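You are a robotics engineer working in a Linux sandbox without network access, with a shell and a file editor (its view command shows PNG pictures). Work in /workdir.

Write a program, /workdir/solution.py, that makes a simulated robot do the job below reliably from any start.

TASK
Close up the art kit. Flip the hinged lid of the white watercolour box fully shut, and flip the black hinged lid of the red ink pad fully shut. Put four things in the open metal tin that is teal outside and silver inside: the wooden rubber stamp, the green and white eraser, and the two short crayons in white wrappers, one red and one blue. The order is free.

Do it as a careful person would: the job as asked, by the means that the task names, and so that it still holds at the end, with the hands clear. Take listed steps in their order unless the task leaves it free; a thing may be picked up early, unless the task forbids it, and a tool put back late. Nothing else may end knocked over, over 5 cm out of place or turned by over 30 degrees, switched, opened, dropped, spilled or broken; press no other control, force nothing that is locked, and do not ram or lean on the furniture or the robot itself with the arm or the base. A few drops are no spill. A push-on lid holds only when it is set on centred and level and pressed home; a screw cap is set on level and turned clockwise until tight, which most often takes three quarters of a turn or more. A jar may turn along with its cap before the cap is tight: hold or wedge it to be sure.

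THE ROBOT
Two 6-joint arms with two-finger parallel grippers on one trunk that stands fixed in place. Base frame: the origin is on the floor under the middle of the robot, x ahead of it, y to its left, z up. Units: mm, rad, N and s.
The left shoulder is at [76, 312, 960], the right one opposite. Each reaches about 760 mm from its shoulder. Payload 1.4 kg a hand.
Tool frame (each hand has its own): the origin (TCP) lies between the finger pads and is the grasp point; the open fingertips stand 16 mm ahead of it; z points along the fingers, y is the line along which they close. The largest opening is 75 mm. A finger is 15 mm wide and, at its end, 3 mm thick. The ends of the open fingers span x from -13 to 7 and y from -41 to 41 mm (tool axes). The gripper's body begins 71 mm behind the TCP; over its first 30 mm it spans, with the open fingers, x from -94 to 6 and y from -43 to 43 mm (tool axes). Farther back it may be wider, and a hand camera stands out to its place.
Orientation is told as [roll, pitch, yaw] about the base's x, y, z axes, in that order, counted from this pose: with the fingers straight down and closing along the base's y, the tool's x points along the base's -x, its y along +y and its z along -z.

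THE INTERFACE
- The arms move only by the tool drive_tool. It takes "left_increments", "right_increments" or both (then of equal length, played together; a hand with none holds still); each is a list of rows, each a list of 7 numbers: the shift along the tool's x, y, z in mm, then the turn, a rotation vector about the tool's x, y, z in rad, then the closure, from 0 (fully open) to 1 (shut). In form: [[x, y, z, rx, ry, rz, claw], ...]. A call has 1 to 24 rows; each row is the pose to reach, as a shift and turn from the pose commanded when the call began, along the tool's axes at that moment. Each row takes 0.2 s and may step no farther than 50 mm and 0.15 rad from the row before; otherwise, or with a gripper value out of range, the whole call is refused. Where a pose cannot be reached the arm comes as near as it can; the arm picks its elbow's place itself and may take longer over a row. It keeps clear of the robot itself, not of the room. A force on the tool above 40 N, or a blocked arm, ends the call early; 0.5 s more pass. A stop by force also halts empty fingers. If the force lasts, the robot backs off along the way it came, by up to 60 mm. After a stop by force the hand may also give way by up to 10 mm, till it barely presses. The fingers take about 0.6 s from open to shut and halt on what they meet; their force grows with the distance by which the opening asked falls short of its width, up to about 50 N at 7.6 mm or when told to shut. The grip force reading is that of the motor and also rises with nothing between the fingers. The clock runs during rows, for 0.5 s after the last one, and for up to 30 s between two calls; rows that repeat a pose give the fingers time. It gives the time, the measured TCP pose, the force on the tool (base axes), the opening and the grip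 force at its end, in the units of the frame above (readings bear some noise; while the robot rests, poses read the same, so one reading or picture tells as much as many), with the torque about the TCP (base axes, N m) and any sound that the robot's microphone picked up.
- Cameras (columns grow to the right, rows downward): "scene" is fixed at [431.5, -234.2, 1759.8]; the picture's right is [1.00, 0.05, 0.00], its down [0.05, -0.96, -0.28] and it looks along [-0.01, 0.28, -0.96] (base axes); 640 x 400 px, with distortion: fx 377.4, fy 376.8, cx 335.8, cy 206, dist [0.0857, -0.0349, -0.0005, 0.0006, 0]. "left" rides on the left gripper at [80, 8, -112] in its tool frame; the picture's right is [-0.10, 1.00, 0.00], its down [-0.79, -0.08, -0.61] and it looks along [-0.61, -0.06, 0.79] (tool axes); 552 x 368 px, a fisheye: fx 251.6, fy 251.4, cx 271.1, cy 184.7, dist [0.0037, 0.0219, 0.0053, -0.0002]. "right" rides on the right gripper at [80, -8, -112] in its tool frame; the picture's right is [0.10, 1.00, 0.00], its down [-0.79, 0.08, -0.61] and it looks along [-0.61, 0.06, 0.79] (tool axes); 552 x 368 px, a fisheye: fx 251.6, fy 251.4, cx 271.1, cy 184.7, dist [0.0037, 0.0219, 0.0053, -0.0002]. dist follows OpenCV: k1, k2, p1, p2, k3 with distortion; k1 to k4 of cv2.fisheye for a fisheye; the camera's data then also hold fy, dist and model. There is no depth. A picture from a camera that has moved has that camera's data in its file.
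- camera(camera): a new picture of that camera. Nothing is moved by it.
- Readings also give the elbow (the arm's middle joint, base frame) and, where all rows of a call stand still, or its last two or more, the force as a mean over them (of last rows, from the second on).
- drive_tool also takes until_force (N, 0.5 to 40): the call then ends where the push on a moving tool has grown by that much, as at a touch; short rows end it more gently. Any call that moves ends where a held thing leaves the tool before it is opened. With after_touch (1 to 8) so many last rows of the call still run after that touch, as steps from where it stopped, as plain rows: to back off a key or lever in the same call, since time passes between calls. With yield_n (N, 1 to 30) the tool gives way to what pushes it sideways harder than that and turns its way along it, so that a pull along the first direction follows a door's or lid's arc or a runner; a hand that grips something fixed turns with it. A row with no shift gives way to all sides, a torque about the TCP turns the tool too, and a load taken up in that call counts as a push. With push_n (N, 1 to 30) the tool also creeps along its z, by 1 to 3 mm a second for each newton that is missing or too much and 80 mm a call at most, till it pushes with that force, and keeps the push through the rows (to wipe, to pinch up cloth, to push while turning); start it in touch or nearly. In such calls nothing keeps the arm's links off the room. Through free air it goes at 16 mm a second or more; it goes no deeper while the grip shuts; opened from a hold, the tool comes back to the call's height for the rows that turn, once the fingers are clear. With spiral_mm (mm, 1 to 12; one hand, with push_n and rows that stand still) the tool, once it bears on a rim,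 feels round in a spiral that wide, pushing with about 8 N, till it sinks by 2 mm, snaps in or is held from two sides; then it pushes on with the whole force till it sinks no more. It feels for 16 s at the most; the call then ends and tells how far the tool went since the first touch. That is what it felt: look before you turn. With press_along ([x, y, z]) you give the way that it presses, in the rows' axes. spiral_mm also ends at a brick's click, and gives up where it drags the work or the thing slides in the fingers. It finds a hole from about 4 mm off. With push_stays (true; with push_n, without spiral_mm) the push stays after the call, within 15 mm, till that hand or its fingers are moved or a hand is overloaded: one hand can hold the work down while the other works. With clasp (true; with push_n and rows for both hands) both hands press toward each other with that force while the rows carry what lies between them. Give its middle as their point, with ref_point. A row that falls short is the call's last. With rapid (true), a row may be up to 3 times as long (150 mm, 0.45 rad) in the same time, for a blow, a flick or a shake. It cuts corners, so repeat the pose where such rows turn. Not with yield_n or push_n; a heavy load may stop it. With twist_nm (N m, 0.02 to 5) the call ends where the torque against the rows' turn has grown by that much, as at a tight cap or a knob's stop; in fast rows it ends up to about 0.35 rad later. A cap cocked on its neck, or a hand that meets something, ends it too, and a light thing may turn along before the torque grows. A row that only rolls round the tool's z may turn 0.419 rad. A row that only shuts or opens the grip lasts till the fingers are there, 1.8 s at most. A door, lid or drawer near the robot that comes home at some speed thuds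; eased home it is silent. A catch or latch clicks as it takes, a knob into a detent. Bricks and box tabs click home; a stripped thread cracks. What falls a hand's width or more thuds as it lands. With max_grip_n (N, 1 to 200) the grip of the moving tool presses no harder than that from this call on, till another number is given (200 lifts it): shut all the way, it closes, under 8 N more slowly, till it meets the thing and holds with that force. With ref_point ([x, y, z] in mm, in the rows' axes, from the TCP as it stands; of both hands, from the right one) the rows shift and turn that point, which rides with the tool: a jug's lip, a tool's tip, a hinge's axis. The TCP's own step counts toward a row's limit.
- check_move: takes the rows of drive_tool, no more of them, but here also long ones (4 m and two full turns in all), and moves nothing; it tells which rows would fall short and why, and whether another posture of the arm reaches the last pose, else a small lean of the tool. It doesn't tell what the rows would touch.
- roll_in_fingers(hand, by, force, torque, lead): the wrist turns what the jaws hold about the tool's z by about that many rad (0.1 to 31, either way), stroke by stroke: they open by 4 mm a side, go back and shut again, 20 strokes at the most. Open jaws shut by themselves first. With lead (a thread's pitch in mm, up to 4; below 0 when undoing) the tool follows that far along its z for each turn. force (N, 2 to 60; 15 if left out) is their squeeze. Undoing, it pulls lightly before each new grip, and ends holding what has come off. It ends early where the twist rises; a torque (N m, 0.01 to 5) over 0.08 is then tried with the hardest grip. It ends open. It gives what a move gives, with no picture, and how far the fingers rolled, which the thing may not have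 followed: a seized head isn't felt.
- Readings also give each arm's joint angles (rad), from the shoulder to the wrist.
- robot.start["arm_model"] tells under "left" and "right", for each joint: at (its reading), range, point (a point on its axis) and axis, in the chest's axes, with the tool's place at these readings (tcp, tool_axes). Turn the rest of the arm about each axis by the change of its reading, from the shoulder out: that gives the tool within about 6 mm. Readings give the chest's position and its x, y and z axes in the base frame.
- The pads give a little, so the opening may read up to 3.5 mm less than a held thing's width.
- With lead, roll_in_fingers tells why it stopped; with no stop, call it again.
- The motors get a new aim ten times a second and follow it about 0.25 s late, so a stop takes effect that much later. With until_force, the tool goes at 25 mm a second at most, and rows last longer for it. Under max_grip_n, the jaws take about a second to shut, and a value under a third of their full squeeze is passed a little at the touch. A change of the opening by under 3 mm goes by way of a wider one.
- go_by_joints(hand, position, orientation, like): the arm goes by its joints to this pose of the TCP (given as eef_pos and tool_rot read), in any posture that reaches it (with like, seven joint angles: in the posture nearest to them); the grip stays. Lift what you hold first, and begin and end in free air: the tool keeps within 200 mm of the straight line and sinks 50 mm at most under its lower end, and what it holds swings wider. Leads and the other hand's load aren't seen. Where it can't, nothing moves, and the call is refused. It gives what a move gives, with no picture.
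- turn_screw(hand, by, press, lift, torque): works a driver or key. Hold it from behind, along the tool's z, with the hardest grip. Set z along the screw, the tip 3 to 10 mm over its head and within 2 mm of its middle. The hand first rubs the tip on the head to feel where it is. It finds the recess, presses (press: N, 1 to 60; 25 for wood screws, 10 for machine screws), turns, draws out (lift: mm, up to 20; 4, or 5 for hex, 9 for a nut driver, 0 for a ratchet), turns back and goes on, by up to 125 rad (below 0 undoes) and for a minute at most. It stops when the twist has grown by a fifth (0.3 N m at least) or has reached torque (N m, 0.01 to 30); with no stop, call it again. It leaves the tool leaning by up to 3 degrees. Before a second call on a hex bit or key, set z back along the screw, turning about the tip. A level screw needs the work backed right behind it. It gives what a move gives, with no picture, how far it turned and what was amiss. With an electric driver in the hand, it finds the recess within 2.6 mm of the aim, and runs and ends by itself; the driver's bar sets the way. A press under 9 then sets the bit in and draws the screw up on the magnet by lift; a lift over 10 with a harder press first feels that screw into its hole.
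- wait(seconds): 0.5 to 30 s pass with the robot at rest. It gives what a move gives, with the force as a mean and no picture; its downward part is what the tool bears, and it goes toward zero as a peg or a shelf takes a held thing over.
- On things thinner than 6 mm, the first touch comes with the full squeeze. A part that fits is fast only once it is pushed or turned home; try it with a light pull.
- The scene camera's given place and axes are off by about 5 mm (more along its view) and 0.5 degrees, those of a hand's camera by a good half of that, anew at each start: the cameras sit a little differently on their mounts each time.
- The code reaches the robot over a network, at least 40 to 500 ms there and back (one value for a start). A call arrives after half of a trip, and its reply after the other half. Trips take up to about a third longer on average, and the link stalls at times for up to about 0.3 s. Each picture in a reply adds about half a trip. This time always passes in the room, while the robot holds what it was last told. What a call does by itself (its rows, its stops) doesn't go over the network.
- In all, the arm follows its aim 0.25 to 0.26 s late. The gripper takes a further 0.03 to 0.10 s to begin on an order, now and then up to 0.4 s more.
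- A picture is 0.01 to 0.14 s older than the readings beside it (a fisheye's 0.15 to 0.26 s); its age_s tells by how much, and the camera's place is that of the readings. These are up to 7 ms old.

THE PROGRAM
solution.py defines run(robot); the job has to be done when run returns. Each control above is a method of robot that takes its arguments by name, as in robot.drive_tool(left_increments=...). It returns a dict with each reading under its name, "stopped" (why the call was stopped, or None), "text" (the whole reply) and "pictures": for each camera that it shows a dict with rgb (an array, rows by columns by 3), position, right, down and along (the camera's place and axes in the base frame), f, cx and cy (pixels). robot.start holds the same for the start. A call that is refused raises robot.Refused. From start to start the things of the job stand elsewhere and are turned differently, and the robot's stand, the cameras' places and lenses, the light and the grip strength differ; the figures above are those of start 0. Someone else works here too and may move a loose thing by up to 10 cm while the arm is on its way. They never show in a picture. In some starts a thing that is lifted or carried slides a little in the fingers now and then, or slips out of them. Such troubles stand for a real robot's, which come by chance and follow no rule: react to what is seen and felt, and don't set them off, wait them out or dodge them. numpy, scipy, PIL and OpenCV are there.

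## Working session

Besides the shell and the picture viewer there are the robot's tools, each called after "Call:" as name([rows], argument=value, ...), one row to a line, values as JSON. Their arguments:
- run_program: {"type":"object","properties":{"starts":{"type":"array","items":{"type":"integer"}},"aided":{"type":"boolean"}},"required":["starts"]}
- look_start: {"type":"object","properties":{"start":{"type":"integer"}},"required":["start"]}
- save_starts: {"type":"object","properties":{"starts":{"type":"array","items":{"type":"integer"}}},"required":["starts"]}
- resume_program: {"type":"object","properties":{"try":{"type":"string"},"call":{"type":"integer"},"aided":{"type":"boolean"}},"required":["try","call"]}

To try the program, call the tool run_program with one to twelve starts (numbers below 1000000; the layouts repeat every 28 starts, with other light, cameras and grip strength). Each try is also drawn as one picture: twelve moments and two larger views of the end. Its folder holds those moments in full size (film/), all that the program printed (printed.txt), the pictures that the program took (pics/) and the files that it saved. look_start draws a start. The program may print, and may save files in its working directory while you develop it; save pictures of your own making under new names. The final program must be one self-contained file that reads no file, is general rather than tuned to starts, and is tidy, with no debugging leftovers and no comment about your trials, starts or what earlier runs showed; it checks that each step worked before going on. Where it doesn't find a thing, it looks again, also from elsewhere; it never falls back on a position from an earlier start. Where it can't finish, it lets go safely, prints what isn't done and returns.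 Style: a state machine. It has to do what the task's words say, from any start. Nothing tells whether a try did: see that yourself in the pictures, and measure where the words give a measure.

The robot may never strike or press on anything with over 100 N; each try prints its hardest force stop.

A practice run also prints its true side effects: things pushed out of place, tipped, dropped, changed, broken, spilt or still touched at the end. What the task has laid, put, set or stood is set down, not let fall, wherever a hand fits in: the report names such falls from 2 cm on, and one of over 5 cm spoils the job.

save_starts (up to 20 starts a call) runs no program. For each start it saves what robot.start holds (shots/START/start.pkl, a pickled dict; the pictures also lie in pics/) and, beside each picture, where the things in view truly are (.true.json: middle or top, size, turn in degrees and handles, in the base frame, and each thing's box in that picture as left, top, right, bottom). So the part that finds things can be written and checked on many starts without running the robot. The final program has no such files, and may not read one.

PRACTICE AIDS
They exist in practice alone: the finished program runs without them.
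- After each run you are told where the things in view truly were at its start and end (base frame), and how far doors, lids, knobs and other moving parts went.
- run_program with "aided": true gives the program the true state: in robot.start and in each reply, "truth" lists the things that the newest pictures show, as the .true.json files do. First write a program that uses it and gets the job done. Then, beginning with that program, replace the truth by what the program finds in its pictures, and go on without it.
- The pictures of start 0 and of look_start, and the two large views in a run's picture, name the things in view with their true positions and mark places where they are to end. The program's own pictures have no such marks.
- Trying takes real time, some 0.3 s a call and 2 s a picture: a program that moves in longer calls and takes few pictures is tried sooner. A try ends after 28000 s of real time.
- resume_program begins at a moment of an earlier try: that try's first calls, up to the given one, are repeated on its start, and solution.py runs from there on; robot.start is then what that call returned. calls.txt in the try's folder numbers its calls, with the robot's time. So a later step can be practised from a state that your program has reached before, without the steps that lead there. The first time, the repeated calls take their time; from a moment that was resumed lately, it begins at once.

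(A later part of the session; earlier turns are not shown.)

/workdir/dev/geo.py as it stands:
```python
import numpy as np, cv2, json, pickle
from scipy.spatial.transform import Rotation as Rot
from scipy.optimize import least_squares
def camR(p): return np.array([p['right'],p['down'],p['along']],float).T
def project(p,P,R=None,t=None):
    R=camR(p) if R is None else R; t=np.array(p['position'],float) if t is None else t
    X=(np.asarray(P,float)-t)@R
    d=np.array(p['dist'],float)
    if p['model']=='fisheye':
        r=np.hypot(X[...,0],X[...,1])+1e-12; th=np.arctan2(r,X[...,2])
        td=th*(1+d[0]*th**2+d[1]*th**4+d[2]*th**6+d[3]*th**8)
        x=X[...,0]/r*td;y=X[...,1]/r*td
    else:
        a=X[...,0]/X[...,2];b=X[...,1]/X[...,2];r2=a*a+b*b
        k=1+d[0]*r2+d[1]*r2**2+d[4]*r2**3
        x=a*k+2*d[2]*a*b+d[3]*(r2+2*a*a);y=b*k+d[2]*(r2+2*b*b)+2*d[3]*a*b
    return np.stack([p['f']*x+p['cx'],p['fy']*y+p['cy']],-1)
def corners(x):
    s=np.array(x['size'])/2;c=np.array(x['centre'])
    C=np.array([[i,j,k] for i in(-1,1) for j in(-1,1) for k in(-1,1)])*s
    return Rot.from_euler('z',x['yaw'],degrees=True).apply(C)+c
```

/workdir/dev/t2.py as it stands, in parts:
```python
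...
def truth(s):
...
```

View /workdir/dev/m1.png

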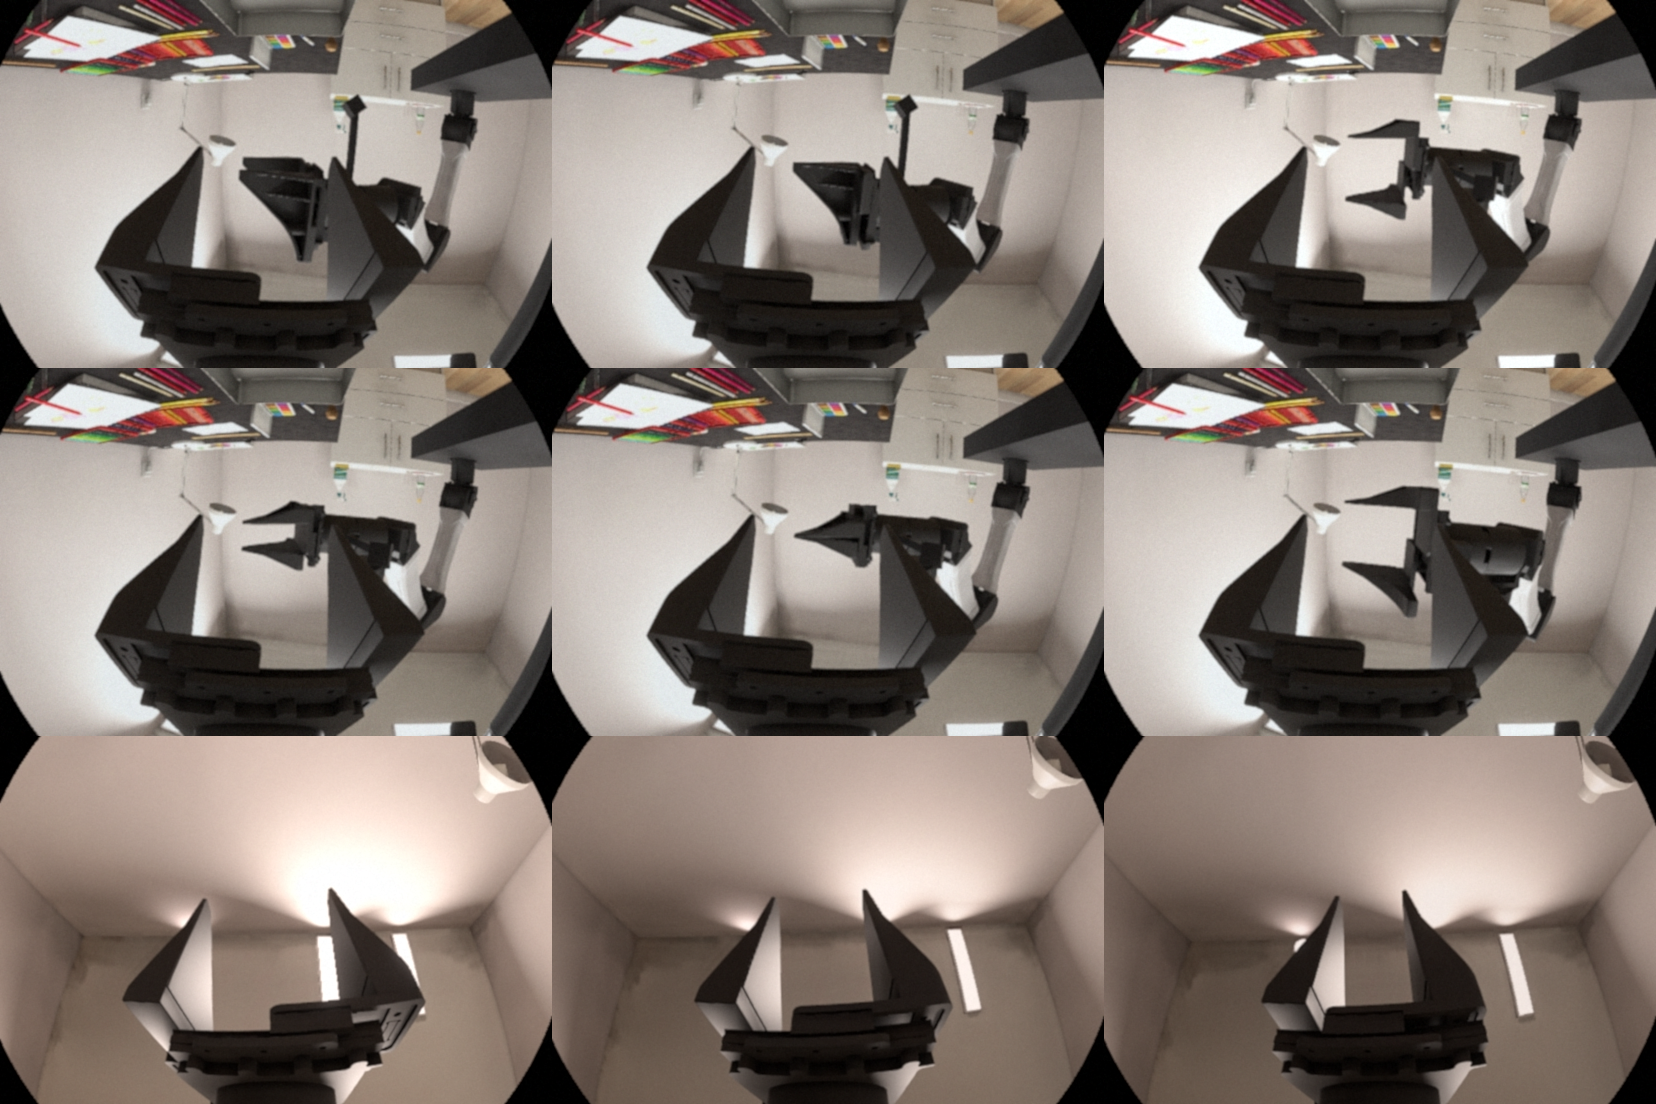

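```bash
mkdir -p /workdir/src && cd /workdir && cat > src/a_shapes.py <<'E'
"""Closes up the art kit: shuts the paint box and the ink pad and puts four things in the tin.

Things are found by matching coloured 3D shapes to the pictures. The scene camera gives a map of
the table; each hand picture is matched to the table's pattern on that map, which tells where the
hand truly is. Lengths are in mm and angles in rad, in the base frame as the map shows it.
"""
from dataclasses import dataclass, field
from itertools import product

import cv2
import numpy as np
from scipy.spatial.transform import Rotation

TABLE_Z = 750.0
WORK_AREA = ((280.0, 740.0), (-620.0, 660.0))
UP = np.array([0.0, 0.0, 1.0])

TIN, PAINT_BOX, INK_PAD = "tin", "paint box", "ink pad"
STAMP, ERASER, BLUE_CRAYON, RED_CRAYON = "stamp", "eraser", "blue crayon", "red crayon"
JOBS = (STAMP, PAINT_BOX, BLUE_CRAYON, INK_PAD, ERASER, RED_CRAYON)


# ---------------------------------------------------------------------------------- geometry

def grid(*axes):
    """All combinations of the given coordinates, one in each row."""
    return np.stack(np.meshgrid(*axes, indexing="ij"), -1).reshape(-1, len(axes)).astype(float)


def outline(half_x, half_y, z, step):
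    """Points along the sides of a level rectangle."""
    xs, ys = (np.linspace(-h, h, int(2 * h / step) + 3)[1:-1] for h in (half_x, half_y))
    return np.vstack([grid(xs, [-half_y, half_y], z), grid([-half_x, half_x], ys, z)])


def circle(radius, z, count=16):
    angles = np.linspace(0, 2 * np.pi, count, endpoint=False)
    return np.c_[radius * np.cos(angles), radius * np.sin(angles), np.full(count, z)]


def turned(points, yaw):
    """The points turned about the vertical; yaw broadcasts against them."""
    x, y, z = np.moveaxis(np.asarray(points, float), -1, 0)
    c, s = np.cos(yaw), np.sin(yaw)
    return np.stack(np.broadcast_arrays(c * x - s * y, s * x + c * y, z), -1)


def ramp(value, zero_at, one_at):
    return np.clip((value - zero_at) / (one_at - zero_at), 0, 1)


# ------------------------------------------------------------------------------------ shapes

@dataclass(frozen=True)
class Grip:
    """How a shape is taken: across its y axis, with the fingertips `height` over its foot."""
    width: float
    height: float = 0.0
    shifts: tuple = (0.0,)
    turns: int = 2


@dataclass(frozen=True)
class Lid:
    """A lid hinged along x at y = hinge; it is pushed at `radius` from the hinge."""
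    hinge: float
    radius: float
    view_from: float


@dataclass(frozen=True, eq=False)
class Shape:
    """A thing in one way of resting, in its own frame, whose origin is the middle of its foot.

    parts: (colour, points) that a picture must show; the first point of the first part seeds the
    search. solids: boxes (low corner, high corner) that it fills. step: the search's spacing.
    """
    parts: list
    solids: list
    step: float
    grip: Grip = None
    lid: Lid = None


def block(half_x, half_y, top, bottom=0.0):
    return (-half_x, -half_y, bottom), (half_x, half_y, top)


def crayon(colour):
    return Shape(
        [(colour, grid([35, 33, 38, 41], [0, -1, 1], 4)),
         ("pale", grid(np.linspace(-36, 26, 9), [-2, 2], 4)),
         (colour, grid([-44, -42], [-1.5, 1.5], 4)),
         ("not " + colour, np.vstack([grid([-52, 52], [-3, 0, 3], 4),
                                      grid([-43, 34, 42], [-9, 9], 4)])),
         ("table", grid(np.linspace(-36, 30, 8), [-8.5, 8.5], 4))],
        [block(46, 4, 8)], step=2, grip=Grip(8, shifts=(0, -12, 12, -22, 22)))


def eraser():
    return Shape(
        [("green", grid([-10, -26, -18, -3, 4], [-7.5, 7.5], 12)),
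         ("pale", grid([12, 20, 28], [-8, 0, 8], 12)),
         ("not green", np.vstack([outline(35, 15, 12, 8), grid([12, 20], [-7, 7], 12)])),
         ("table", outline(35, 15, [0, 12], 8))],
        [block(31, 11, 12)], step=3, grip=Grip(22, shifts=(0, -10, 10)))


def standing_stamp():
    return Shape(
        [("wood", np.vstack([circle(0, 57, 1), circle(9.5, 57)])),
         ("wood", outline(23, 9, 16, 6)),
         ("not wood", circle(17, 57)),
         ("not wood", outline(30, 16.5, [4, 16], 7)),
         ("table", outline(33, 19, 8, 9))],
        [block(26, 12.5, 17), block(7, 7, 46, 17), block(12, 12, 68, 45)],
        step=3, grip=Grip(25, height=28, turns=12))


def open_lid(half_x, hinge, length, tilt):
    """A lid that stands `tilt` past upright, as a stack of slices."""
    heights = np.linspace(0, length, 5)
    return [((-half_x, hinge + low * tilt, 8 + low), (half_x, hinge + 11 + high * tilt, 8 + high))
            for low, high in zip(heights, heights[1:])]


def open_paint_box():
    pans = np.linspace(-62.5, 62.5, 6)

    def pan(columns, rows):
        return (grid(pans[columns], rows, 12)[:, None] + grid([0, -7, 7], [0, -8, 8], 0)).reshape(-1, 3)

    return Shape(
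        [("red", pan([2], -14.5)),
         ("blue", pan([5], -14.5)),
         ("green", pan([1, 2], 14.5)),
         ("vivid", pan([0, 1, 3, 4], [-14.5, 14.5])),
         ("pale", np.vstack([grid(np.linspace(-75, 75, 11), -30, 12),
                             grid([-78, 78], [-20, -10, 0, 10, 20], 12)])),
         ("table", outline(88, 39, 12, 14))],
        [block(82, 33, 12), *open_lid(82, 33, 67, 0.09)],
        step=5, lid=Lid(hinge=34, radius=54, view_from=0))


def shut_paint_box():
    return Shape(
        [("pale", grid([0, -26, 26, -52, 52, -77, 77], [0, -14, 14, -28, 28], 20)),
         ("table", outline(88, 40, 20, 14)),
         ("not vivid", grid(np.linspace(-62.5, 62.5, 6), [-24, -14, 14], 12))],
        [block(82, 34, 20)], step=5)


def open_ink_pad():
    along = np.linspace(-47, 47, 7)
    lid = np.vstack([grid(along, 36 + 0.18 * h, 8 + h) for h in (15, 32, 50, 68)])
    return Shape(
        [("red", grid([0, -24, 24, -47, 47], [-18, -27, -9], 12)),
         ("red", grid(along, [0, 9, 18, 27], 12)),
         ("dark", outline(55, 35, 12, 10)),
         ("dark", lid),
         ("dark", outline(64, 44, 12, 14))],
        [block(55, 36, 12), *open_lid(55, 36, 72, 0.18)],
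        step=4, lid=Lid(hinge=36, radius=58, view_from=110))


def tin():
    walls = [((-116, -99, 0), (116, -96, 56)), ((-116, 96, 0), (116, 99, 56)),
             ((-116, -99, 0), (-113, 99, 56)), ((113, -99, 0), (116, 99, 56))]
    inside, outside = outline(110, 93, 56, 22), outline(122, 105, 56, 22)
    sides = [lambda p: p[:, 0] > 109.9, lambda p: p[:, 0] < -109.9,
             lambda p: p[:, 1] > 92.9, lambda p: p[:, 1] < -92.9]
    return Shape(
        [("silver", grid([0, -70, 70], [0, -55, 55], 56)),
         *[("not silver", outside[side(outside * [110 / 122, 93 / 105, 1])]) for side in sides],
         ("silver", inside)],
        walls, step=6)


SHUT_SHAPES = {PAINT_BOX: shut_paint_box(), INK_PAD: Shape([], [block(55, 38, 20)], step=4)}
SHAPES = {
    TIN: [tin()],
    PAINT_BOX: [open_paint_box()],
    INK_PAD: [open_ink_pad()],
    STAMP: [standing_stamp()],
    ERASER: [eraser()],
    BLUE_CRAYON: [crayon("blue")],
    RED_CRAYON: [crayon("red")],
}


@dataclass
class Placed:
    """A shape at its place in the room."""
    shape: Shape
    foot: np.ndarray
    yaw: float
    score: float = 1.0

    def to_room(self, points):
        return turned(points, self.yaw) + self.foot

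    def to_own(self, points):
        return turned(points - self.foot, -self.yaw)

    def distance(self, points):
        """How near the points (last axis but one) come to the thing."""
        own = self.to_own(points)[..., None, :]
        low, high = np.moveaxis(np.array(self.shape.solids, float), 1, 0)
        return np.linalg.norm(np.maximum(np.maximum(low - own, own - high), 0), axis=-1).min((-1, -2))


E
cat > src/b_view.py <<'E'
# ------------------------------------------------------------------------------------ seeing

FOUND = 0.72
UNKNOWN = 0.35
TABLE_TINT = np.array([1.03, 0.975, 0.995])


class View:
    """A picture that can be read at points of the room."""

    def __init__(self, picture):
        self.picture = picture
        self.rgb = picture["rgb"].astype(np.float32)
        self.position = np.array(picture["position"], float)
        self.axes = np.array([picture["right"], picture["down"], picture["along"]], float).T
        self.clear = np.ones(self.rgb.shape[:2], np.float32)
        self.colours = {}

    def pixels(self, points):
        picture, k = self.picture, self.picture["dist"]
        x, y, z = np.moveaxis((points - self.position) @ self.axes, -1, 0)
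        if picture["model"] == "fisheye":
            radius = np.hypot(x, y) + 1e-9
            angle = np.minimum(np.arctan2(radius, z), 1.6)
            scale = angle * np.polyval([*k[::-1], 1], angle ** 2) / radius
            u, v = x * scale, y * scale
        else:
            x, y = x / z, y / z
            r2 = x * x + y * y
            scale = np.polyval([k[4], k[1], k[0], 1], np.minimum(r2, 1.5))
            u = x * scale + 2 * k[2] * x * y + k[3] * (r2 + 2 * x * x)
            v = y * scale + 2 * k[3] * x * y + k[2] * (r2 + 2 * y * y)
        return np.stack([picture["f"] * u + picture["cx"], picture["fy"] * v + picture["cy"]], -1)

    def hide(self, bodies):
        """Marks as unseen what the given point clouds cover, and the lens's dark corners."""
        rows, columns = np.indices(self.clear.shape)
        off_centre = np.hypot(columns - self.picture["cx"], rows - self.picture["cy"])
        self.clear[off_centre > 1.1 * self.picture["f"]] = 0
        for body in bodies:
            cv2.fillConvexPoly(self.clear, cv2.convexHull(self.pixels(body).astype(np.int32)), 0)
        self.clear = cv2.erode(self.clear, np.ones((13, 13)))

    def read(self, image, points, outside=0.0):
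        """The image's values where the points appear."""
        at = self.pixels(points).reshape(-1, 2).astype(np.float32)
        block_of_rows = np.resize(at, (len(at) // 1024 + 1, 1024, 2))
        values = cv2.remap(image, block_of_rows, None, cv2.INTER_LINEAR, borderValue=outside)
        return values.reshape(-1, *image.shape[2:])[:len(at)].reshape(points.shape[:-1] + image.shape[2:])

    def classify(self, table_points):
        """Sorts the pixels into colours, taking the bare table as the measure of light and cast."""
        seen = table_points[self.read(self.clear, table_points) > 0.99]
        samples = self.read(self.rgb, seen) if len(seen) > 50 else self.rgb[self.clear > 0]
        grey = samples.mean(1)
        level = np.percentile(grey, 35)
        table = samples[np.abs(grey - level) <= 0.35 * level].mean(0) + 1e-3
        rgb = self.rgb * (TABLE_TINT / table).astype(np.float32)
        r, g, b = np.moveaxis(rgb, -1, 0)
        high, low = rgb.max(2), rgb.min(2)
        scale = high + 0.5
        chroma = (high - low) / scale
        warmth = (g - b) / np.maximum(r - b, 0.1)
        self.grey = rgb.mean(2)
        self.colours = {
            "dark": ramp(high, 2.4, 1.5) * ramp(chroma, 0.35, 0.2),
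            "silver": ramp(low, 1.4, 2.0) * ramp(chroma, 0.3, 0.18),
            "pale": ramp(low, 1.5, 2.6) * ramp(chroma, 0.35, 0.2),
            "vivid": ramp(chroma, 0.2, 0.4),
            "red": ramp((r - g - np.abs(g - b)) / scale, 0.08, 0.25),
            "green": ramp((g - np.maximum(r, b)) / scale, 0.08, 0.22),
            "blue": ramp((b - np.maximum(r, g)) / scale, 0.06, 0.18),
            "wood": (ramp((r - b) / scale, 0.16, 0.28) * ramp(chroma, 0.75, 0.62) * ramp(r, 1.2, 1.9)
                     * ramp(warmth, 0.2, 0.35) * ramp(warmth, 0.9, 0.75)),
        }
        self.plain = self.colours["dark"] * self.clear * (self.grey > 0.4)
        for name, share in list(self.colours.items()):
            for key, value in ((name, share), ("not " + name, 1 - share)):
                self.colours[key] = np.where(self.clear > 0, value, UNKNOWN).astype(np.float32)
        self.colours["table"] = self.colours["dark"]

    def agreement(self, shape, colour, points, poses):
        """For each pose (x, y, z, yaw), how well the points that the shape leaves in sight show the colour."""
        feet, yaws = poses[:, None, :3], poses[:, 3:]
        values = self.read(self.colours[colour], turned(points, yaws) + feet, UNKNOWN)
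        rays = turned(self.position - feet, -yaws) - points + 1e-6
        weights = np.ones_like(values)
        for low, high in shape.solids:
            near, far = (low - points) / rays, (high - points) / rays
            enter, leave = np.minimum(near, far).max(-1), np.maximum(near, far).min(-1)
            weights[(enter > 0) & (enter < leave)] = 0.02
        return (values * weights).sum(1) / weights.sum(1)

    def match(self, shape, spots, on_table=True):
        """The best fit of the shape with its foot on one of the spots, or None."""
        parts = [part for part in shape.parts if on_table or part[0] != "table"]
        colour, seed = parts[0][0], parts[0][1][0]
        size = np.abs(np.array(shape.solids)[..., :2]).max()
        yaws = np.arange(0, 2 * np.pi, 1.6 * shape.step / size)
        poses = []
        for yaw in yaws:
            feet = spots[self.read(self.colours[colour], spots + turned(seed, yaw)) > 0.5]
            poses.append(np.c_[feet, np.full(len(feet), yaw)])
        poses, scores = self.rate(shape, parts, np.vstack(poses))
        best = None
        for _ in range(4):
            if not len(poses):
                break
            pose = poses[scores.argmax()]
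            others = (np.linalg.norm(poses[:, :2] - pose[:2], axis=1) > size / 2) | (np.cos(poses[:, 3] - pose[3]) < 0.8)
            poses, scores = poses[others], scores[others]
            for step in shape.step * np.array([0.6, 0.3, 0.2]):
                offsets = np.arange(-3, 4) * step
                near, fits = self.rate(shape, parts, pose + grid(offsets, offsets, 0, offsets / size), 0)
                pose = np.average(near, axis=0, weights=np.exp((fits - fits.max()) * 100))
            if best is None or fits.max() > best.score:
                best = Placed(shape, pose[:3], pose[3], fits.max())
        return best

    def rate(self, shape, parts, poses, least=0.25):
        """The poses in which every part agrees to at least `least`, and the parts' geometric mean."""
        scores = np.ones(len(poses))
        for colour, points in parts:
            if len(poses):
                chunks = np.array_split(poses, len(poses) // 5000 + 1)
                shares = np.concatenate([self.agreement(shape, colour, points, chunk) for chunk in chunks])
                poses, scores = poses[shares >= least], (scores * shares)[shares >= least]
        return poses, scores ** (1 / len(parts))


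E
cat > dev/d1.py <<'E'
import sys,time,pickle,json; sys.path.insert(0,'dev')
exec(open('src/a_shapes.py').read()+open('src/b_view.py').read())
from t2 import truth
np.set_printoptions(precision=1,suppress=True,linewidth=220)
NAME={TIN:'pencil tin',PAINT_BOX:'box of watercolours',INK_PAD:'ink pad',STAMP:'rubber stamp',ERASER:'eraser',BLUE_CRAYON:'crayon',RED_CRAYON:'crayon'}
def tr(T,n):
    x=[t for t in T if t['name']==NAME[n] and 'centre' in t]
    if n==BLUE_CRAYON: x=[t for t in x if t['centre'][1]>50]
    if n==RED_CRAYON: x=[t for t in x if t['centre'][1]<50]
    return x[0] if x else None
if __name__=='__main__':
  for s in map(int,sys.argv[1:]):
    d=pickle.load(open(f'shots/{s}/start.pkl','rb'));v=View(d['pictures']['scene'])
    v.classify(grid(np.arange(420,700,6),np.arange(-500,500,6),TABLE_Z));T=truth(s);o=[]
    for n,sh in SHAPES.items():
        t0=time.time();sh=sh[0]
        spots=grid(*[np.arange(*a,sh.step) for a in WORK_AREA],TABLE_Z)
        b=v.match(sh,spots);t=tr(T,n)
        if b is None or t is None: o.append(f'{n[:5]} none');continue
        far=spots[np.linalg.norm(spots[:,:2]-t['centre'][:2],axis=1)>(130 if n==TIN else 70)];t1=time.time()-t0
        b2=v.match(sh,far)
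        per=180 if n in(TIN,STAMP) else 360
        o.append(f"{n[:5]} {b.score:.2f}/{b2.score if b2 else 0:.2f} {b.foot[0]-t['centre'][0]:3.0f},{b.foot[1]-t['centre'][1]:3.0f},{(np.degrees(b.yaw)-t['yaw']+per/2)%per-per/2:4.0f} {t1:.0f}s")
    print(s,' | '.join(o),flush=True)
E
export OMP_NUM_THREADS=1 OPENBLAS_NUM_THREADS=1; time (python3 dev/d1.py 0 1 2 3 & python3 dev/d1.py 4 5 6 7; wait)
```

```text
4 tin 0.75/0.75 260,419,  -3 5s | paint 0.92/0.00 -11,-10,   0 1s | ink p 1.00/0.71 -10, -9,-180 5s | stamp 0.89/0.70 -10, -8,  -0 4s | erase 0.98/0.46  -9, -8,  -0 0s | blue  0.88/0.00  -7, -8,   1 2s | red c 0.68/0.68 196,-148, 176 5s
0 tin 0.98/0.66   4,  5,  -0 4s | paint 0.89/0.00   3,  3,   0 1s | ink p 1.00/0.72   4,  4,-180 4s | stamp 0.86/0.64   3,  4,   1 9s | erase 0.96/0.51   3,  6,   0 0s | blue  0.91/0.64   2,  8,  -0 1s | red c 0.98/0.75   2,  3,   0 3s
1 tin 0.96/0.75   2, -4,  -0 4s | paint 0.94/0.00   1, -6,   0 0s | ink p 0.97/0.73  -1,-12,-179 3s | stamp 0.90/0.66   3, -6,   1 10s | erase 0.97/0.54   0, -4,   0 0s | blue  1.00/0.56   1, -5,  -0 1s | red c 1.00/0.74  -1, -5,  -1 3s
5 tin 1.00/0.71   5,  3,   1 5s | paint 0.83/0.00   4,  2,   0 0s | ink p 0.96/0.74   6, -5, 178 2s | stamp 0.85/0.70   6,  2,   2 18s | erase 0.89/0.00   6,  4,  -0 0s | blue  0.95/0.00   5,  4,   1 1s | red c 0.68/0.00   6,  1,   5 2s
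2 tin 1.00/0.66 -12,  3,  -0 5s | paint 0.94/0.00 -10,  3,  -0 1s | ink p 0.99/0.73 -16, -1, 179 3s | stamp 0.86/0.64 -12,  6,  -2 10s | erase 0.94/0.54 -15,  2,  -1 0s | blue  0.99/0.56  -9,  5,  -1 1s | red c 0.96/0.52 -15,  5,  -1 3s
6 tin 1.00/0.83  -3,-12,  -0 8s | paint 0.94/0.00  -4,-12,   0 1s | ink p 0.88/0.74  -3,-26, 176 5s | stamp 0.81/0.64  -2,-13,  -1 3s | erase 0.87/0.52  -3,-11,   5 0s | blue  0.99/0.00  -0,-12,  -0 1s | red c 0.62/0.62 332,-76,  20 4s
3 tin 0.99/0.65   4, -4,  -0 4s | paint 0.93/0.00   1, -3,   0 1s | ink p 0.86/0.73   3,-23, 179 3s | stamp 0.83/0.71   1, -5,  -3 8s | erase 0.89/0.51   1,  2,  -8 0s | blue  1.00/0.00   3, -3,   0 1s | red c 0.88/0.62   5, -9,   1 3s
7 tin 0.93/0.69  -7, 10,   1 7s | paint 0.92/0.00  -7, 12,  -0 1s | ink p 1.00/0.73  -9,  9,   0 4s | stamp 0.81/0.69  -8, 13,   1 10s | erase 0.68/0.54  -8,  6,   5 0s | blue  0.99/0.00  -8, 12,  -0 1s | red c 0.98/0.68 -10, 11,  -0 3s
real	2m56.164s
user	5m26.928s
sys	0m6.836s
```

```bash
cd /workdir; ls src; cat > dev/d2.py <<'E'
import sys; sys.path.insert(0,'dev')
from d1 import *
rows=[]
for s in map(int,sys.argv[1:]):
    d=pickle.load(open(f'shots/{s}/start.pkl','rb'));v=View(d['pictures']['scene'])
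    v.classify(grid(np.arange(420,700,6),np.arange(-500,500,6),TABLE_Z))
    c=v.colours
    A=np.dstack([c['red']+c['wood']*.7,c['green']+c['wood']*.5,c['blue']])+c['pale'][...,None]*.8
    B=np.dstack([c['silver'],c['silver']+c['dark']*.3,c['vivid']])
    rows.append(np.hstack([v.rgb,np.clip(A,0,1)*255,np.clip(B,0,1)*255]))
cv2.imwrite('dev/m1.png',np.vstack(rows)[...,::-1])
E
python3 dev/d2.py 4 6
```

```text
a_shapes.py
b_view.py[ WARN:0@0.811] global loadsave.cpp:1063 imwrite_ Unsupported depth image for selected encoder is fallbacked to CV_8U.
```

View /workdir/dev/m1.png

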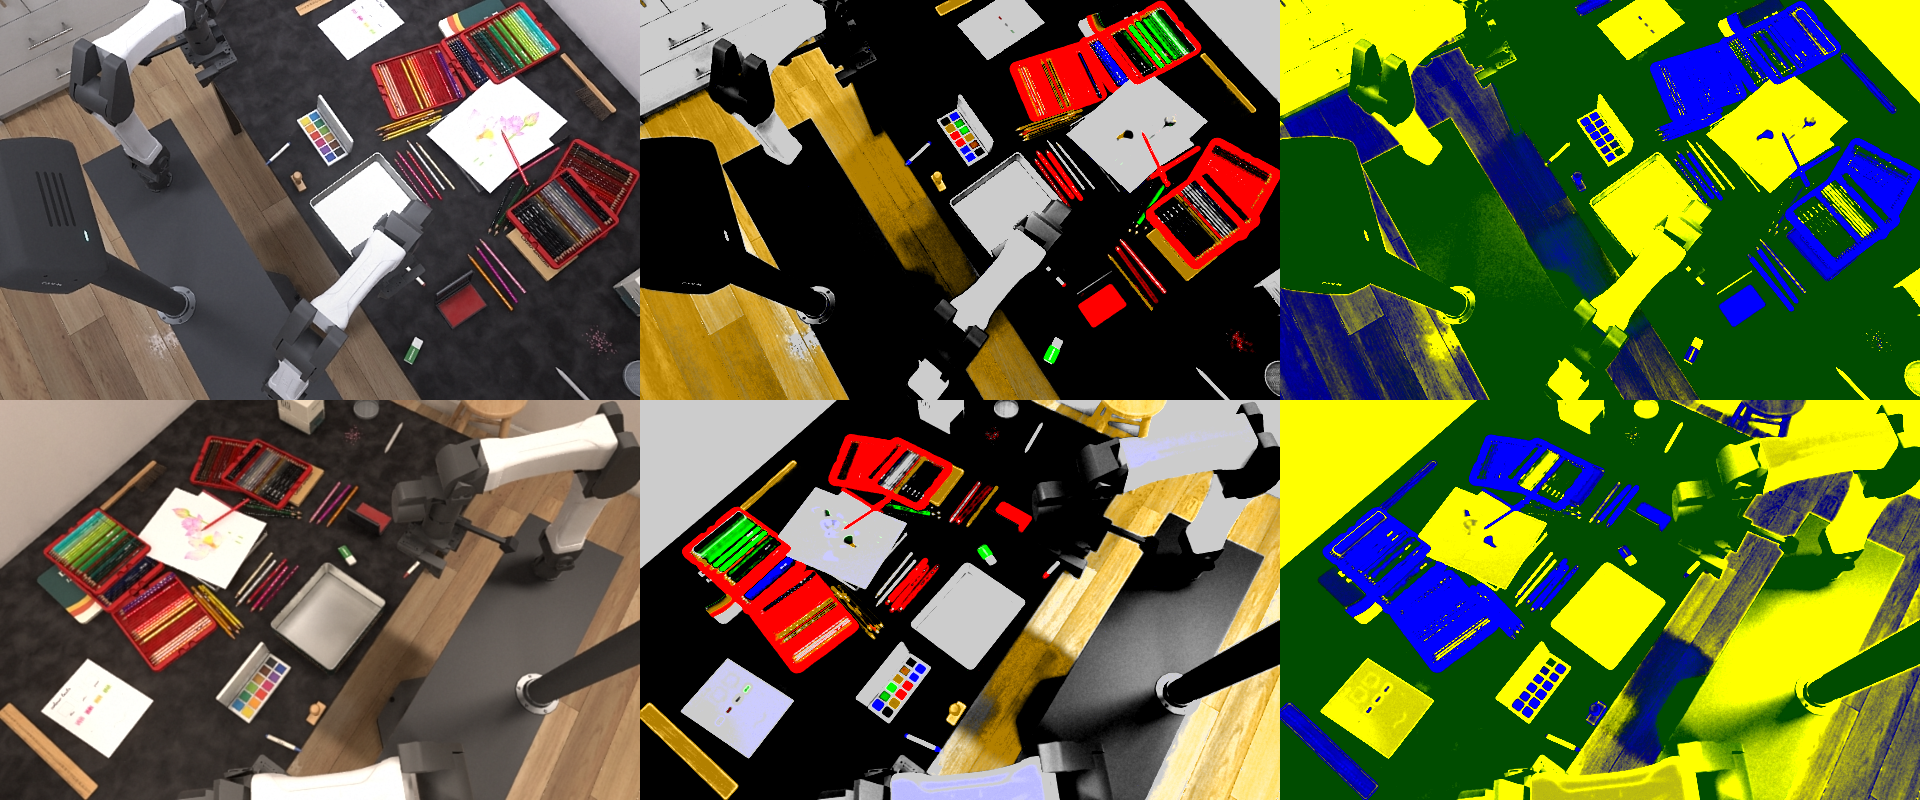

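```bash
cd /workdir; python3 - <<'E'
import re
s=open('src/b_view.py').read()
s=s.replace("""        rgb = self.rgb * (TABLE_TINT / table).astype(np.float32)
""","""        gain = TABLE_TINT / table
        rgb = np.minimum(self.rgb * gain, 255 * gain.min()).astype(np.float32)
""")
a=s.index("    def agreement(")
s=s[:a]+'''    def rate(self, shape, parts, poses):
        """For each pose (x, y, z, yaw), how well the parts show their colours where the shape leaves them in sight."""
        feet, yaws = poses[:, None, :3], poses[:, 3:]
        eye = turned(self.position - feet, -yaws)
        scores = np.ones(len(poses))
        for colour, points in parts:
            values = self.read(self.colours[colour], turned(points, yaws) + feet, UNKNOWN)
            weights = np.ones_like(values)
            for low, high in shape.solids:
                near, far = (low - points) / (eye - points + 1e-6), (high - points) / (eye - points + 1e-6)
                enter, leave = np.minimum(near, far).max(-1), np.maximum(near, far).min(-1)
                weights[(enter > 0) & (enter < leave)] = 0.02
            scores *= (values * weights).sum(1) / weights.sum(1)
        return scores ** (1 / len(parts))

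    def candidates(self, parts, spots, yaws):
        """The likeliest poses, judged by a few points of each part."""
        found = []
        for yaw in yaws:
            feet, scores = spots, np.ones(len(spots))
            for colour, points in [(parts[0][0], parts[0][1][:1]), *parts]:
                few = turned(points[np.linspace(0, len(points) - 1, min(len(points), 9)).astype(int)], yaw)
                shares = self.read(self.colours[colour], feet[:, None] + few, UNKNOWN).mean(1)
                keep = shares > (0.5 if len(points) == 1 else 0.2)
                feet, scores = feet[keep], (scores * shares)[keep]
            best = np.argsort(-scores)[:20]
            found.append(np.c_[feet[best], np.full(len(best), yaw)])
        return np.vstack(found)

    def match(self, shape, spots, on_table=True):
        """The best fit of the shape with its foot on one of the spots, or None."""
        parts = [part for part in shape.parts if on_table or part[0] != "table"]
        size = np.abs(np.array(shape.solids)[..., :2]).max()
        poses = self.candidates(parts, spots, np.arange(0, 2 * np.pi, 1.6 * shape.step / size))
        scores = self.rate(shape, parts, poses)
        best = None
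        for _ in range(3):
            if not len(poses) or scores.max() < (best.score - 0.15 if best else 0.4):
                break
            pose = poses[scores.argmax()]
            others = ((np.linalg.norm(poses[:, :2] - pose[:2], axis=1) > size / 2)
                      | (np.cos(poses[:, 3] - pose[3]) < 0.8))
            poses, scores = poses[others], scores[others]
            for step in shape.step * np.array([0.8, 0.4, 0.3]):
                offsets = np.arange(-2, 3) * step
                near = pose + grid(offsets, offsets, 0, offsets / size)
                fits = self.rate(shape, parts, near)
                pose = np.average(near, axis=0, weights=np.exp((fits - fits.max()) * 100))
            if best is None or fits.max() > best.score:
                best = Placed(shape, pose[:3], pose[3], fits.max())
        return best


'''
s=s.replace('''        block_of_rows = np.resize(at, (len(at) // 1024 + 1, 1024, 2))
''','''        block_of_rows = np.resize(at, (len(at) // 256 + 1, 256, 2))
''')
open('src/b_view.py','w').write(s)
s=open('src/a_shapes.py').read()
s=s.replace('''        [("red", grid([0, -24, 24, -47, 47], [-18, -27, -9], 12)),
         ("red", grid(along, [0, 9, 18, 27], 12)),
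         ("dark", outline(55, 35, 12, 10)),
         ("dark", lid),
         ("dark", outline(64, 44, 12, 14))],''','''        [("red", grid(along, [-18, -28, -9, 0, 9, 18, 28], 12)[3 * 7:].tolist()),
         ("dark", outline(55, 35, 12, 10)),
         ("dark", lid),
         ("dark", outline(64, 44, 12, 14))],''').replace('grid(along, [-18, -28, -9, 0, 9, 18, 28], 12)[3 * 7:].tolist()','grid([0, -24, 24, -48, 48], [-18, -28, -9, 0, 9, 18, 28], 12)')
open('src/a_shapes.py','w').write(s)
E
export OMP_NUM_THREADS=1 OPENBLAS_NUM_THREADS=1; time (python3 dev/d1.py $(seq 0 13) > /tmp/a & python3 dev/d1.py $(seq 14 27) >/tmp/b; wait); cat /tmp/a /tmp/b
```

```text
0 tin 0.97/0.70   4,  5,  -0 1s | paint 0.89/0.00   3,  3,   0 0s | ink p 1.00/0.75   4,  4, 180 1s | stamp 0.86/0.64   3,  4,   1 1s | erase 0.96/0.52   3,  6,   0 0s | blue  0.91/0.65   2,  8,  -0 2s | red c 0.98/0.75   2,  3,   0 3s
1 tin 0.96/0.75   2, -4,  -0 1s | paint 0.94/0.00   1, -6,   0 0s | ink p 0.96/0.78  -1, -8, 180 1s | stamp 0.91/0.66   3, -6,   2 1s | erase 0.97/0.54   0, -4,   0 0s | blue  1.00/0.56   1, -5,  -0 2s | red c 1.00/0.74  -1, -5,  -1 2s
2 tin 1.00/0.66 -12,  3,  -0 1s | paint 0.94/0.00 -10,  3,  -0 0s | ink p 0.98/0.76 -16, -1, 179 1s | stamp 0.84/0.64 -12,  5,  -6 1s | erase 0.94/0.54 -15,  2,  -1 0s | blue  0.99/0.56  -9,  5,  -1 2s | red c 0.96/0.52 -15,  5,  -1 2s
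3 tin 0.99/0.64   4, -4,  -0 1s | paint 0.93/0.00   1, -3,   0 0s | ink p 0.91/0.77   3,-21, 179 1s | stamp 0.83/0.71   1, -5,  -3 1s | erase 0.89/0.51   1,  2,  -8 0s | blue  1.00/0.00   3, -3,   0 2s | red c 0.88/0.62   5, -9,   1 2s
4 tin 0.75/0.75 260,419,  -3 1s | paint 0.92/0.00 -11,-10,   0 0s | ink p 1.00/0.73 -10, -9,   0 1s | stamp 0.89/0.70 -10, -8,   0 1s | erase 0.98/0.52  -9, -8,  -0 0s | blue  0.88/0.00  -7, -8,   1 2s | red c 0.68/0.68 196,-148, 176 3s
5 tin 1.00/0.71   5,  3,   1 1s | paint 0.83/0.00   4,  2,   0 0s | ink p 0.95/0.73   7, -3, 178 1s | stamp 0.85/0.70   6,  2,   2 2s | erase 0.89/0.46   6,  4,  -0 0s | blue  0.95/0.00   5,  4,   1 2s | red c 0.68/0.00   6,  1,   5 2s
6 tin 1.00/0.85  -3,-12,  -0 1s | paint 0.94/0.00  -4,-12,   0 0s | ink p 0.91/0.75  -3,-23, 178 1s | stamp 0.81/0.65  -2,-13,  -1 1s | erase 0.87/0.52  -3,-11,   5 0s | blue  0.99/0.00  -0,-12,  -0 2s | red c 0.62/0.62 334,-96,-160 3s
7 tin 0.92/0.69  -7, 10,   1 1s | paint 0.92/0.00  -7, 12,  -0 0s | ink p 1.00/0.78  -9,  9,   0 1s | stamp 0.81/0.69  -8, 13,   1 1s | erase 0.68/0.54  -8,  6,   5 0s | blue  0.99/0.00  -8, 12,  -0 2s | red c 0.98/0.68 -10, 11,  -0 3s
8 tin 1.00/0.71  -4, -4,  -0 1s | paint 0.89/0.00  -4, -4,   0 0s | ink p 0.96/0.75  -3,-13, 180 0s | stamp 0.79/0.72  -4, -4,   3 2s | erase 0.91/0.47  -4, -4,  -1 0s | blue  0.98/0.00  -6, -5,   0 2s | red c 0.88/0.00  -6, -6,   1 3s
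9 tin 1.00/0.71   4, -8,   0 1s | paint 0.91/0.00   4, -8,   0 0s | ink p 0.96/0.77   6,-16,-180 1s | stamp 0.80/0.78   4, -8,   2 2s | erase 0.91/0.51   5, -8,   1 0s | blue  0.96/0.00   3,-10,  -1 2s | red c 0.91/0.00   7,-16,   1 3s
10 tin 1.00/0.74  12,  3,  -0 1s | paint 0.89/0.00  11,  2,   1 0s | ink p 0.86/0.76  16, -1, 179 1s | stamp 0.94/0.68  12,  2,   0 1s | erase 0.96/0.48  13,  3,  -0 0s | blue  1.00/0.00  11,  3,  -0 2s | red c 0.98/0.63  17,  2,   0 3s
11 tin 1.00/0.73  -3,  3,   0 1s | paint 0.95/0.00  -2, -1,  -0 0s | ink p 0.98/0.78  -6,  2, 180 1s | stamp 0.88/0.67  -2,  1,   1 1s | erase 0.92/0.53  -3,  5,   0 0s | blue  0.99/0.00  -0,  2,  -0 2s | red c 0.99/0.67  -2,  6,  -1 2s
12 tin 0.99/0.70 -10, -6,   0 1s | paint 0.92/0.00 -11, -7,   1 0s | ink p 0.99/0.79  -7, -6, 180 1s | stamp 0.83/0.69 -10, -5,  -1 1s | erase 0.91/0.52  -7, -4,   3 0s | blue  0.95/0.00 -11, -4,   0 2s | red c 0.98/0.62  -6, -7,   0 2s
13 tin 0.96/0.73  -5,  1,   0 1s | paint 0.90/0.00  -6,  3,   0 0s | ink p 0.98/0.77  -4, -2, 180 1s | stamp 0.85/0.68  -6,  3,  -2 1s | erase 0.96/0.52  -4,  1,   1 0s | blue  1.00/0.00  -8,  2,  -0 2s | red c 0.99/0.68  -3,  0,   0 3s
14 tin 0.99/0.68  -0, 11,  -0 1s | paint 0.88/0.00   1, 11,   0 0s | ink p 0.92/0.77  -3,  1, 178 1s | stamp 0.82/0.71   2, 10,   1 2s | erase 0.89/0.47  -0, 14,   3 0s | blue  0.92/0.00   3, 12,  -0 2s | red c 0.76/0.64  -3, 14,  -2 3s
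15 tin 1.00/0.71   7, 14,  -0 1s | paint 0.91/0.00   8, 12,   0 0s | ink p 0.94/0.77   6, 12, 179 1s | stamp 0.86/0.68   9, 11,  -0 2s | erase 0.90/0.46   7, 19,   4 0s | blue  0.99/0.53   9, 10,  -0 2s | red c 0.92/0.00   9, 12,  -1 2s
16 tin 1.00/0.68 -10,  9,   0 1s | paint 0.93/0.00 -11,  7,   0 0s | ink p 0.77/0.78 116,295, 178 1s | stamp 0.86/0.70  -9,  5,  -0 1s | erase 0.88/0.53  -9, 11,   3 0s | blue  0.99/0.54 -11,  3,  -0 2s | red c 0.62/0.62 321,-148,   6 2s
17 tin 0.98/0.69 -14, -1,   0 1s | paint 0.91/0.00 -14, -2,   0 0s | ink p 1.00/0.77 -13, -4, 180 1s | stamp 0.85/0.65 -15, -0,  -1 1s | erase 0.93/0.55 -14, -3,   2 0s | blue  0.78/0.00 -18,  3,   0 2s | red c 0.87/0.67 -15,  1,  -1 2s
18 tin 1.00/0.76  -1, -1,  -0 1s | paint 0.95/0.00  -2, -1,   0 0s | ink p 0.79/0.77   2,  6,  -3 1s | stamp 0.89/0.70   1, -1,  -1 1s | erase 0.89/0.47  -1, -1,   1 0s | blue  1.00/0.47   0, -3,  -0 2s | red c 0.97/0.65  -1, -1,   0 2s
19 tin 1.00/0.76   4,  6,   0 1s | paint 0.91/0.00   3,  5,   0 0s | ink p 0.98/0.77   4,  3, 180 1s | stamp 0.81/0.72   2,  6,  -1 1s | erase 0.92/0.51   3,  7,  -5 0s | blue  0.98/0.00   2,  4,  -1 2s | red c 0.96/0.68   4,  8,  -0 3s
20 tin 0.97/0.71  -3, -6,   0 1s | paint 0.91/0.00  -3, -6,  -0 0s | ink p 0.98/0.76  -4,-10, 179 1s | stamp 0.86/0.70  -2, -4,  -3 2s | erase 0.94/0.50  -4, -6,   0 0s | blue  0.99/0.00  -1, -6,  -0 2s | red c 0.99/0.54  -3, -6,  -1 2s
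21 tin 1.00/0.65  11,  3,   0 1s | paint 0.91/0.00  11,  2,   0 0s | ink p 0.93/0.77   9, -5, 179 1s | stamp 0.83/0.77  12,  2,   1 1s | erase 0.89/0.49  10,  1,  -5 1s | blue  0.99/0.00  12, -1,  -1 2s | red c 0.90/0.66   8, -1,  -2 2s
22 tin 1.00/0.69   2, -1,   1 1s | paint 0.95/0.00   1, -2,   0 0s | ink p 0.97/0.77   2, -6, 180 1s | stamp 0.87/0.70   2, -2,  -1 1s | erase 0.87/0.54   2, -2,  -0 0s | blue  0.97/0.46   4, -2,  -0 2s | red c 0.69/0.69 294,  8,   5 2s
23 tin 0.99/0.73  -3, -4,  -1 1s | paint 0.95/0.00  -1, -2,  -0 0s | ink p 0.92/0.78  -6,-20, 178 1s | stamp 0.86/0.70  -1, -1,  -0 1s | erase 0.88/0.53  -7, -6,  -4 0s | blue  0.99/0.00   2, -0,  -0 2s | red c 0.96/0.70  -7, -6,  -0 2s
24 tin 0.96/0.67 -15, -6,  -0 1s | paint 0.89/0.00 -16, -6,   0 0s | ink p 0.98/0.75 -14, -8,-179 1s | stamp 0.69/0.67  -2,-16,  74 1s | erase 0.97/0.52 -13, -6,   1 0s | blue  0.96/0.00 -16, -5,  -2 2s | red c 0.95/0.72 -14, -7,  -0 2s
25 tin 1.00/0.69  13,  1,  -0 1s | paint 0.94/0.00  13,  4,   0 0s | ink p 0.92/0.78  12,-14, 179 1s | stamp 0.83/0.70  11,  4,  -1 2s | erase 0.89/0.54  11,  1,   5 0s | blue  0.99/0.52  10,  6,  -0 2s | red c 0.92/0.65  12, -3,  -0 2s
26 tin 0.99/0.71   4, -7,   0 1s | paint 0.90/0.00   1, -6,   1 0s | ink p 0.96/0.78   7,-12, 180 1s | stamp 0.74/0.70  15, -5,  54 1s | erase 0.91/0.52   6, -9,   2 0s | blue  0.97/0.55   2, -9,  -0 1s | red c 0.98/0.70   7, -9,   0 2s
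27 tin 1.00/0.67  -2, -3,  -0 1s | paint 0.91/0.00  -2, -3,   0 0s | ink p 0.97/0.77  -4,-11, 179 1s | stamp 0.83/0.69  -2, -2,   1 1s | erase 0.91/0.49  -4, -4,  -1 0s | blue  0.93/0.00   2, -3,  -1 2s | red c 0.91/0.65  -2, -7,  -0 3s
real	3m38.737s
user	7m10.577s
sys	0m1.157s
```

```bash
cd /workdir; cat > dev/ov.py <<'E'
import numpy as np,cv2
COL={'red':(255,0,0),'green':(0,255,0),'blue':(0,80,255),'pale':(255,0,255),'silver':(255,0,255),'wood':(255,128,0),'vivid':(0,0,0),'dark':(0,255,255),'table':(0,255,255)}
def crop(v,b,half=None,out=300,pts=True):
    S=np.array(b.shape.solids);lo,hi=S[:,0].min(0),S[:,1].max(0)
    C=v.pixels(b.to_room(np.array([[x,y,z] for x in(lo[0],hi[0]) for y in(lo[1],hi[1]) for z in(lo[2],hi[2])])))
    c=(C.min(0)+C.max(0))/2;half=half or np.ptp(C,axis=0).max()*.72;k=out/2/half
    im=cv2.warpAffine(np.clip(v.rgb*1.25,0,255).astype(np.uint8),np.array([[k,0,out/2-k*c[0]],[0,k,out/2-k*c[1]]]),(out,out),flags=cv2.INTER_CUBIC)
    if pts:
      for col,P in b.shape.parts:
        for u in v.pixels(b.to_room(P)): cv2.circle(im,tuple(np.round((u-c)*k+out/2).astype(int)),1,COL.get(col,(255,255,0)),-1)
    return im
def parts(v,b): return [round(float(v.rate(b.shape,[p],np.r_[b.foot,b.yaw][None])[0]),2) for p in b.shape.parts]
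def tile(ims,cols,f):
    ims=ims+[ims[0]*0]*(-len(ims)%cols)
    cv2.imwrite(f,np.vstack([np.hstack(ims[i:i+cols]) for i in range(0,len(ims),cols)])[...,::-1])
E
cat > dev/d3.py <<'E'
import sys; sys.path.insert(0,'dev')
from d1 import *
from ov import *
ims=[]
for n,ss in((INK_PAD,(1,3,9,23,25)),(STAMP,(24,26,8,9,19))):
  for s in ss:
    d=pickle.load(open(f'shots/{s}/start.pkl','rb'));v=View(d['pictures']['scene'])
    v.classify(grid(np.arange(420,700,6),np.arange(-500,500,6),TABLE_Z));T=truth(s)
    sh=SHAPES[TIN][0];b=v.match(sh,grid(*[np.arange(*a,sh.step) for a in WORK_AREA],TABLE_Z));off=b.foot[:2]-tr(T,TIN)['centre'][:2]
    t=tr(T,n);b=Placed(SHAPES[n][0],np.r_[t['centre'][:2]+off,750],np.radians(t['yaw']))
    print(n,s,v.position,parts(v,b));ims.append(crop(v,b,out=380))
tile(ims,5,'dev/m1.png')
E
python3 dev/d3.py
```

```text
ink pad 1 [ 693.6  111.4 1787.1] [0.97, 0.71, 0.71, 1.0]
ink pad 3 [ 469.8  397.3 1757. ] [0.98, 0.59, 0.53, 1.0]
ink pad 9 [ 432.9  191.5 1832. ] [1.0, 0.43, 0.63, 1.0]
ink pad 23 [ 422.7  394.6 1758. ] [0.98, 0.4, 0.62, 1.0]
ink pad 25 [ 542.5  354.9 1777.6] [0.99, 0.48, 0.71, 1.0]
stamp 24 [ 634.4   81.  1798.3] [0.71, 0.85, 0.51, 0.91, 0.84]
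stamp 26 [ 610.   153.3 1804.1] [0.67, 0.97, 0.39, 0.91, 0.99]
stamp 8 [ 402.9  241.3 1818. ] [1.0, 0.97, 0.44, 0.85, 0.8]
stamp 9 [ 432.9  191.5 1832. ] [1.0, 0.99, 0.48, 0.83, 0.78]
stamp 19 [ 468.    94.3 1836.7] [0.96, 0.72, 0.42, 0.99, 1.0]
```

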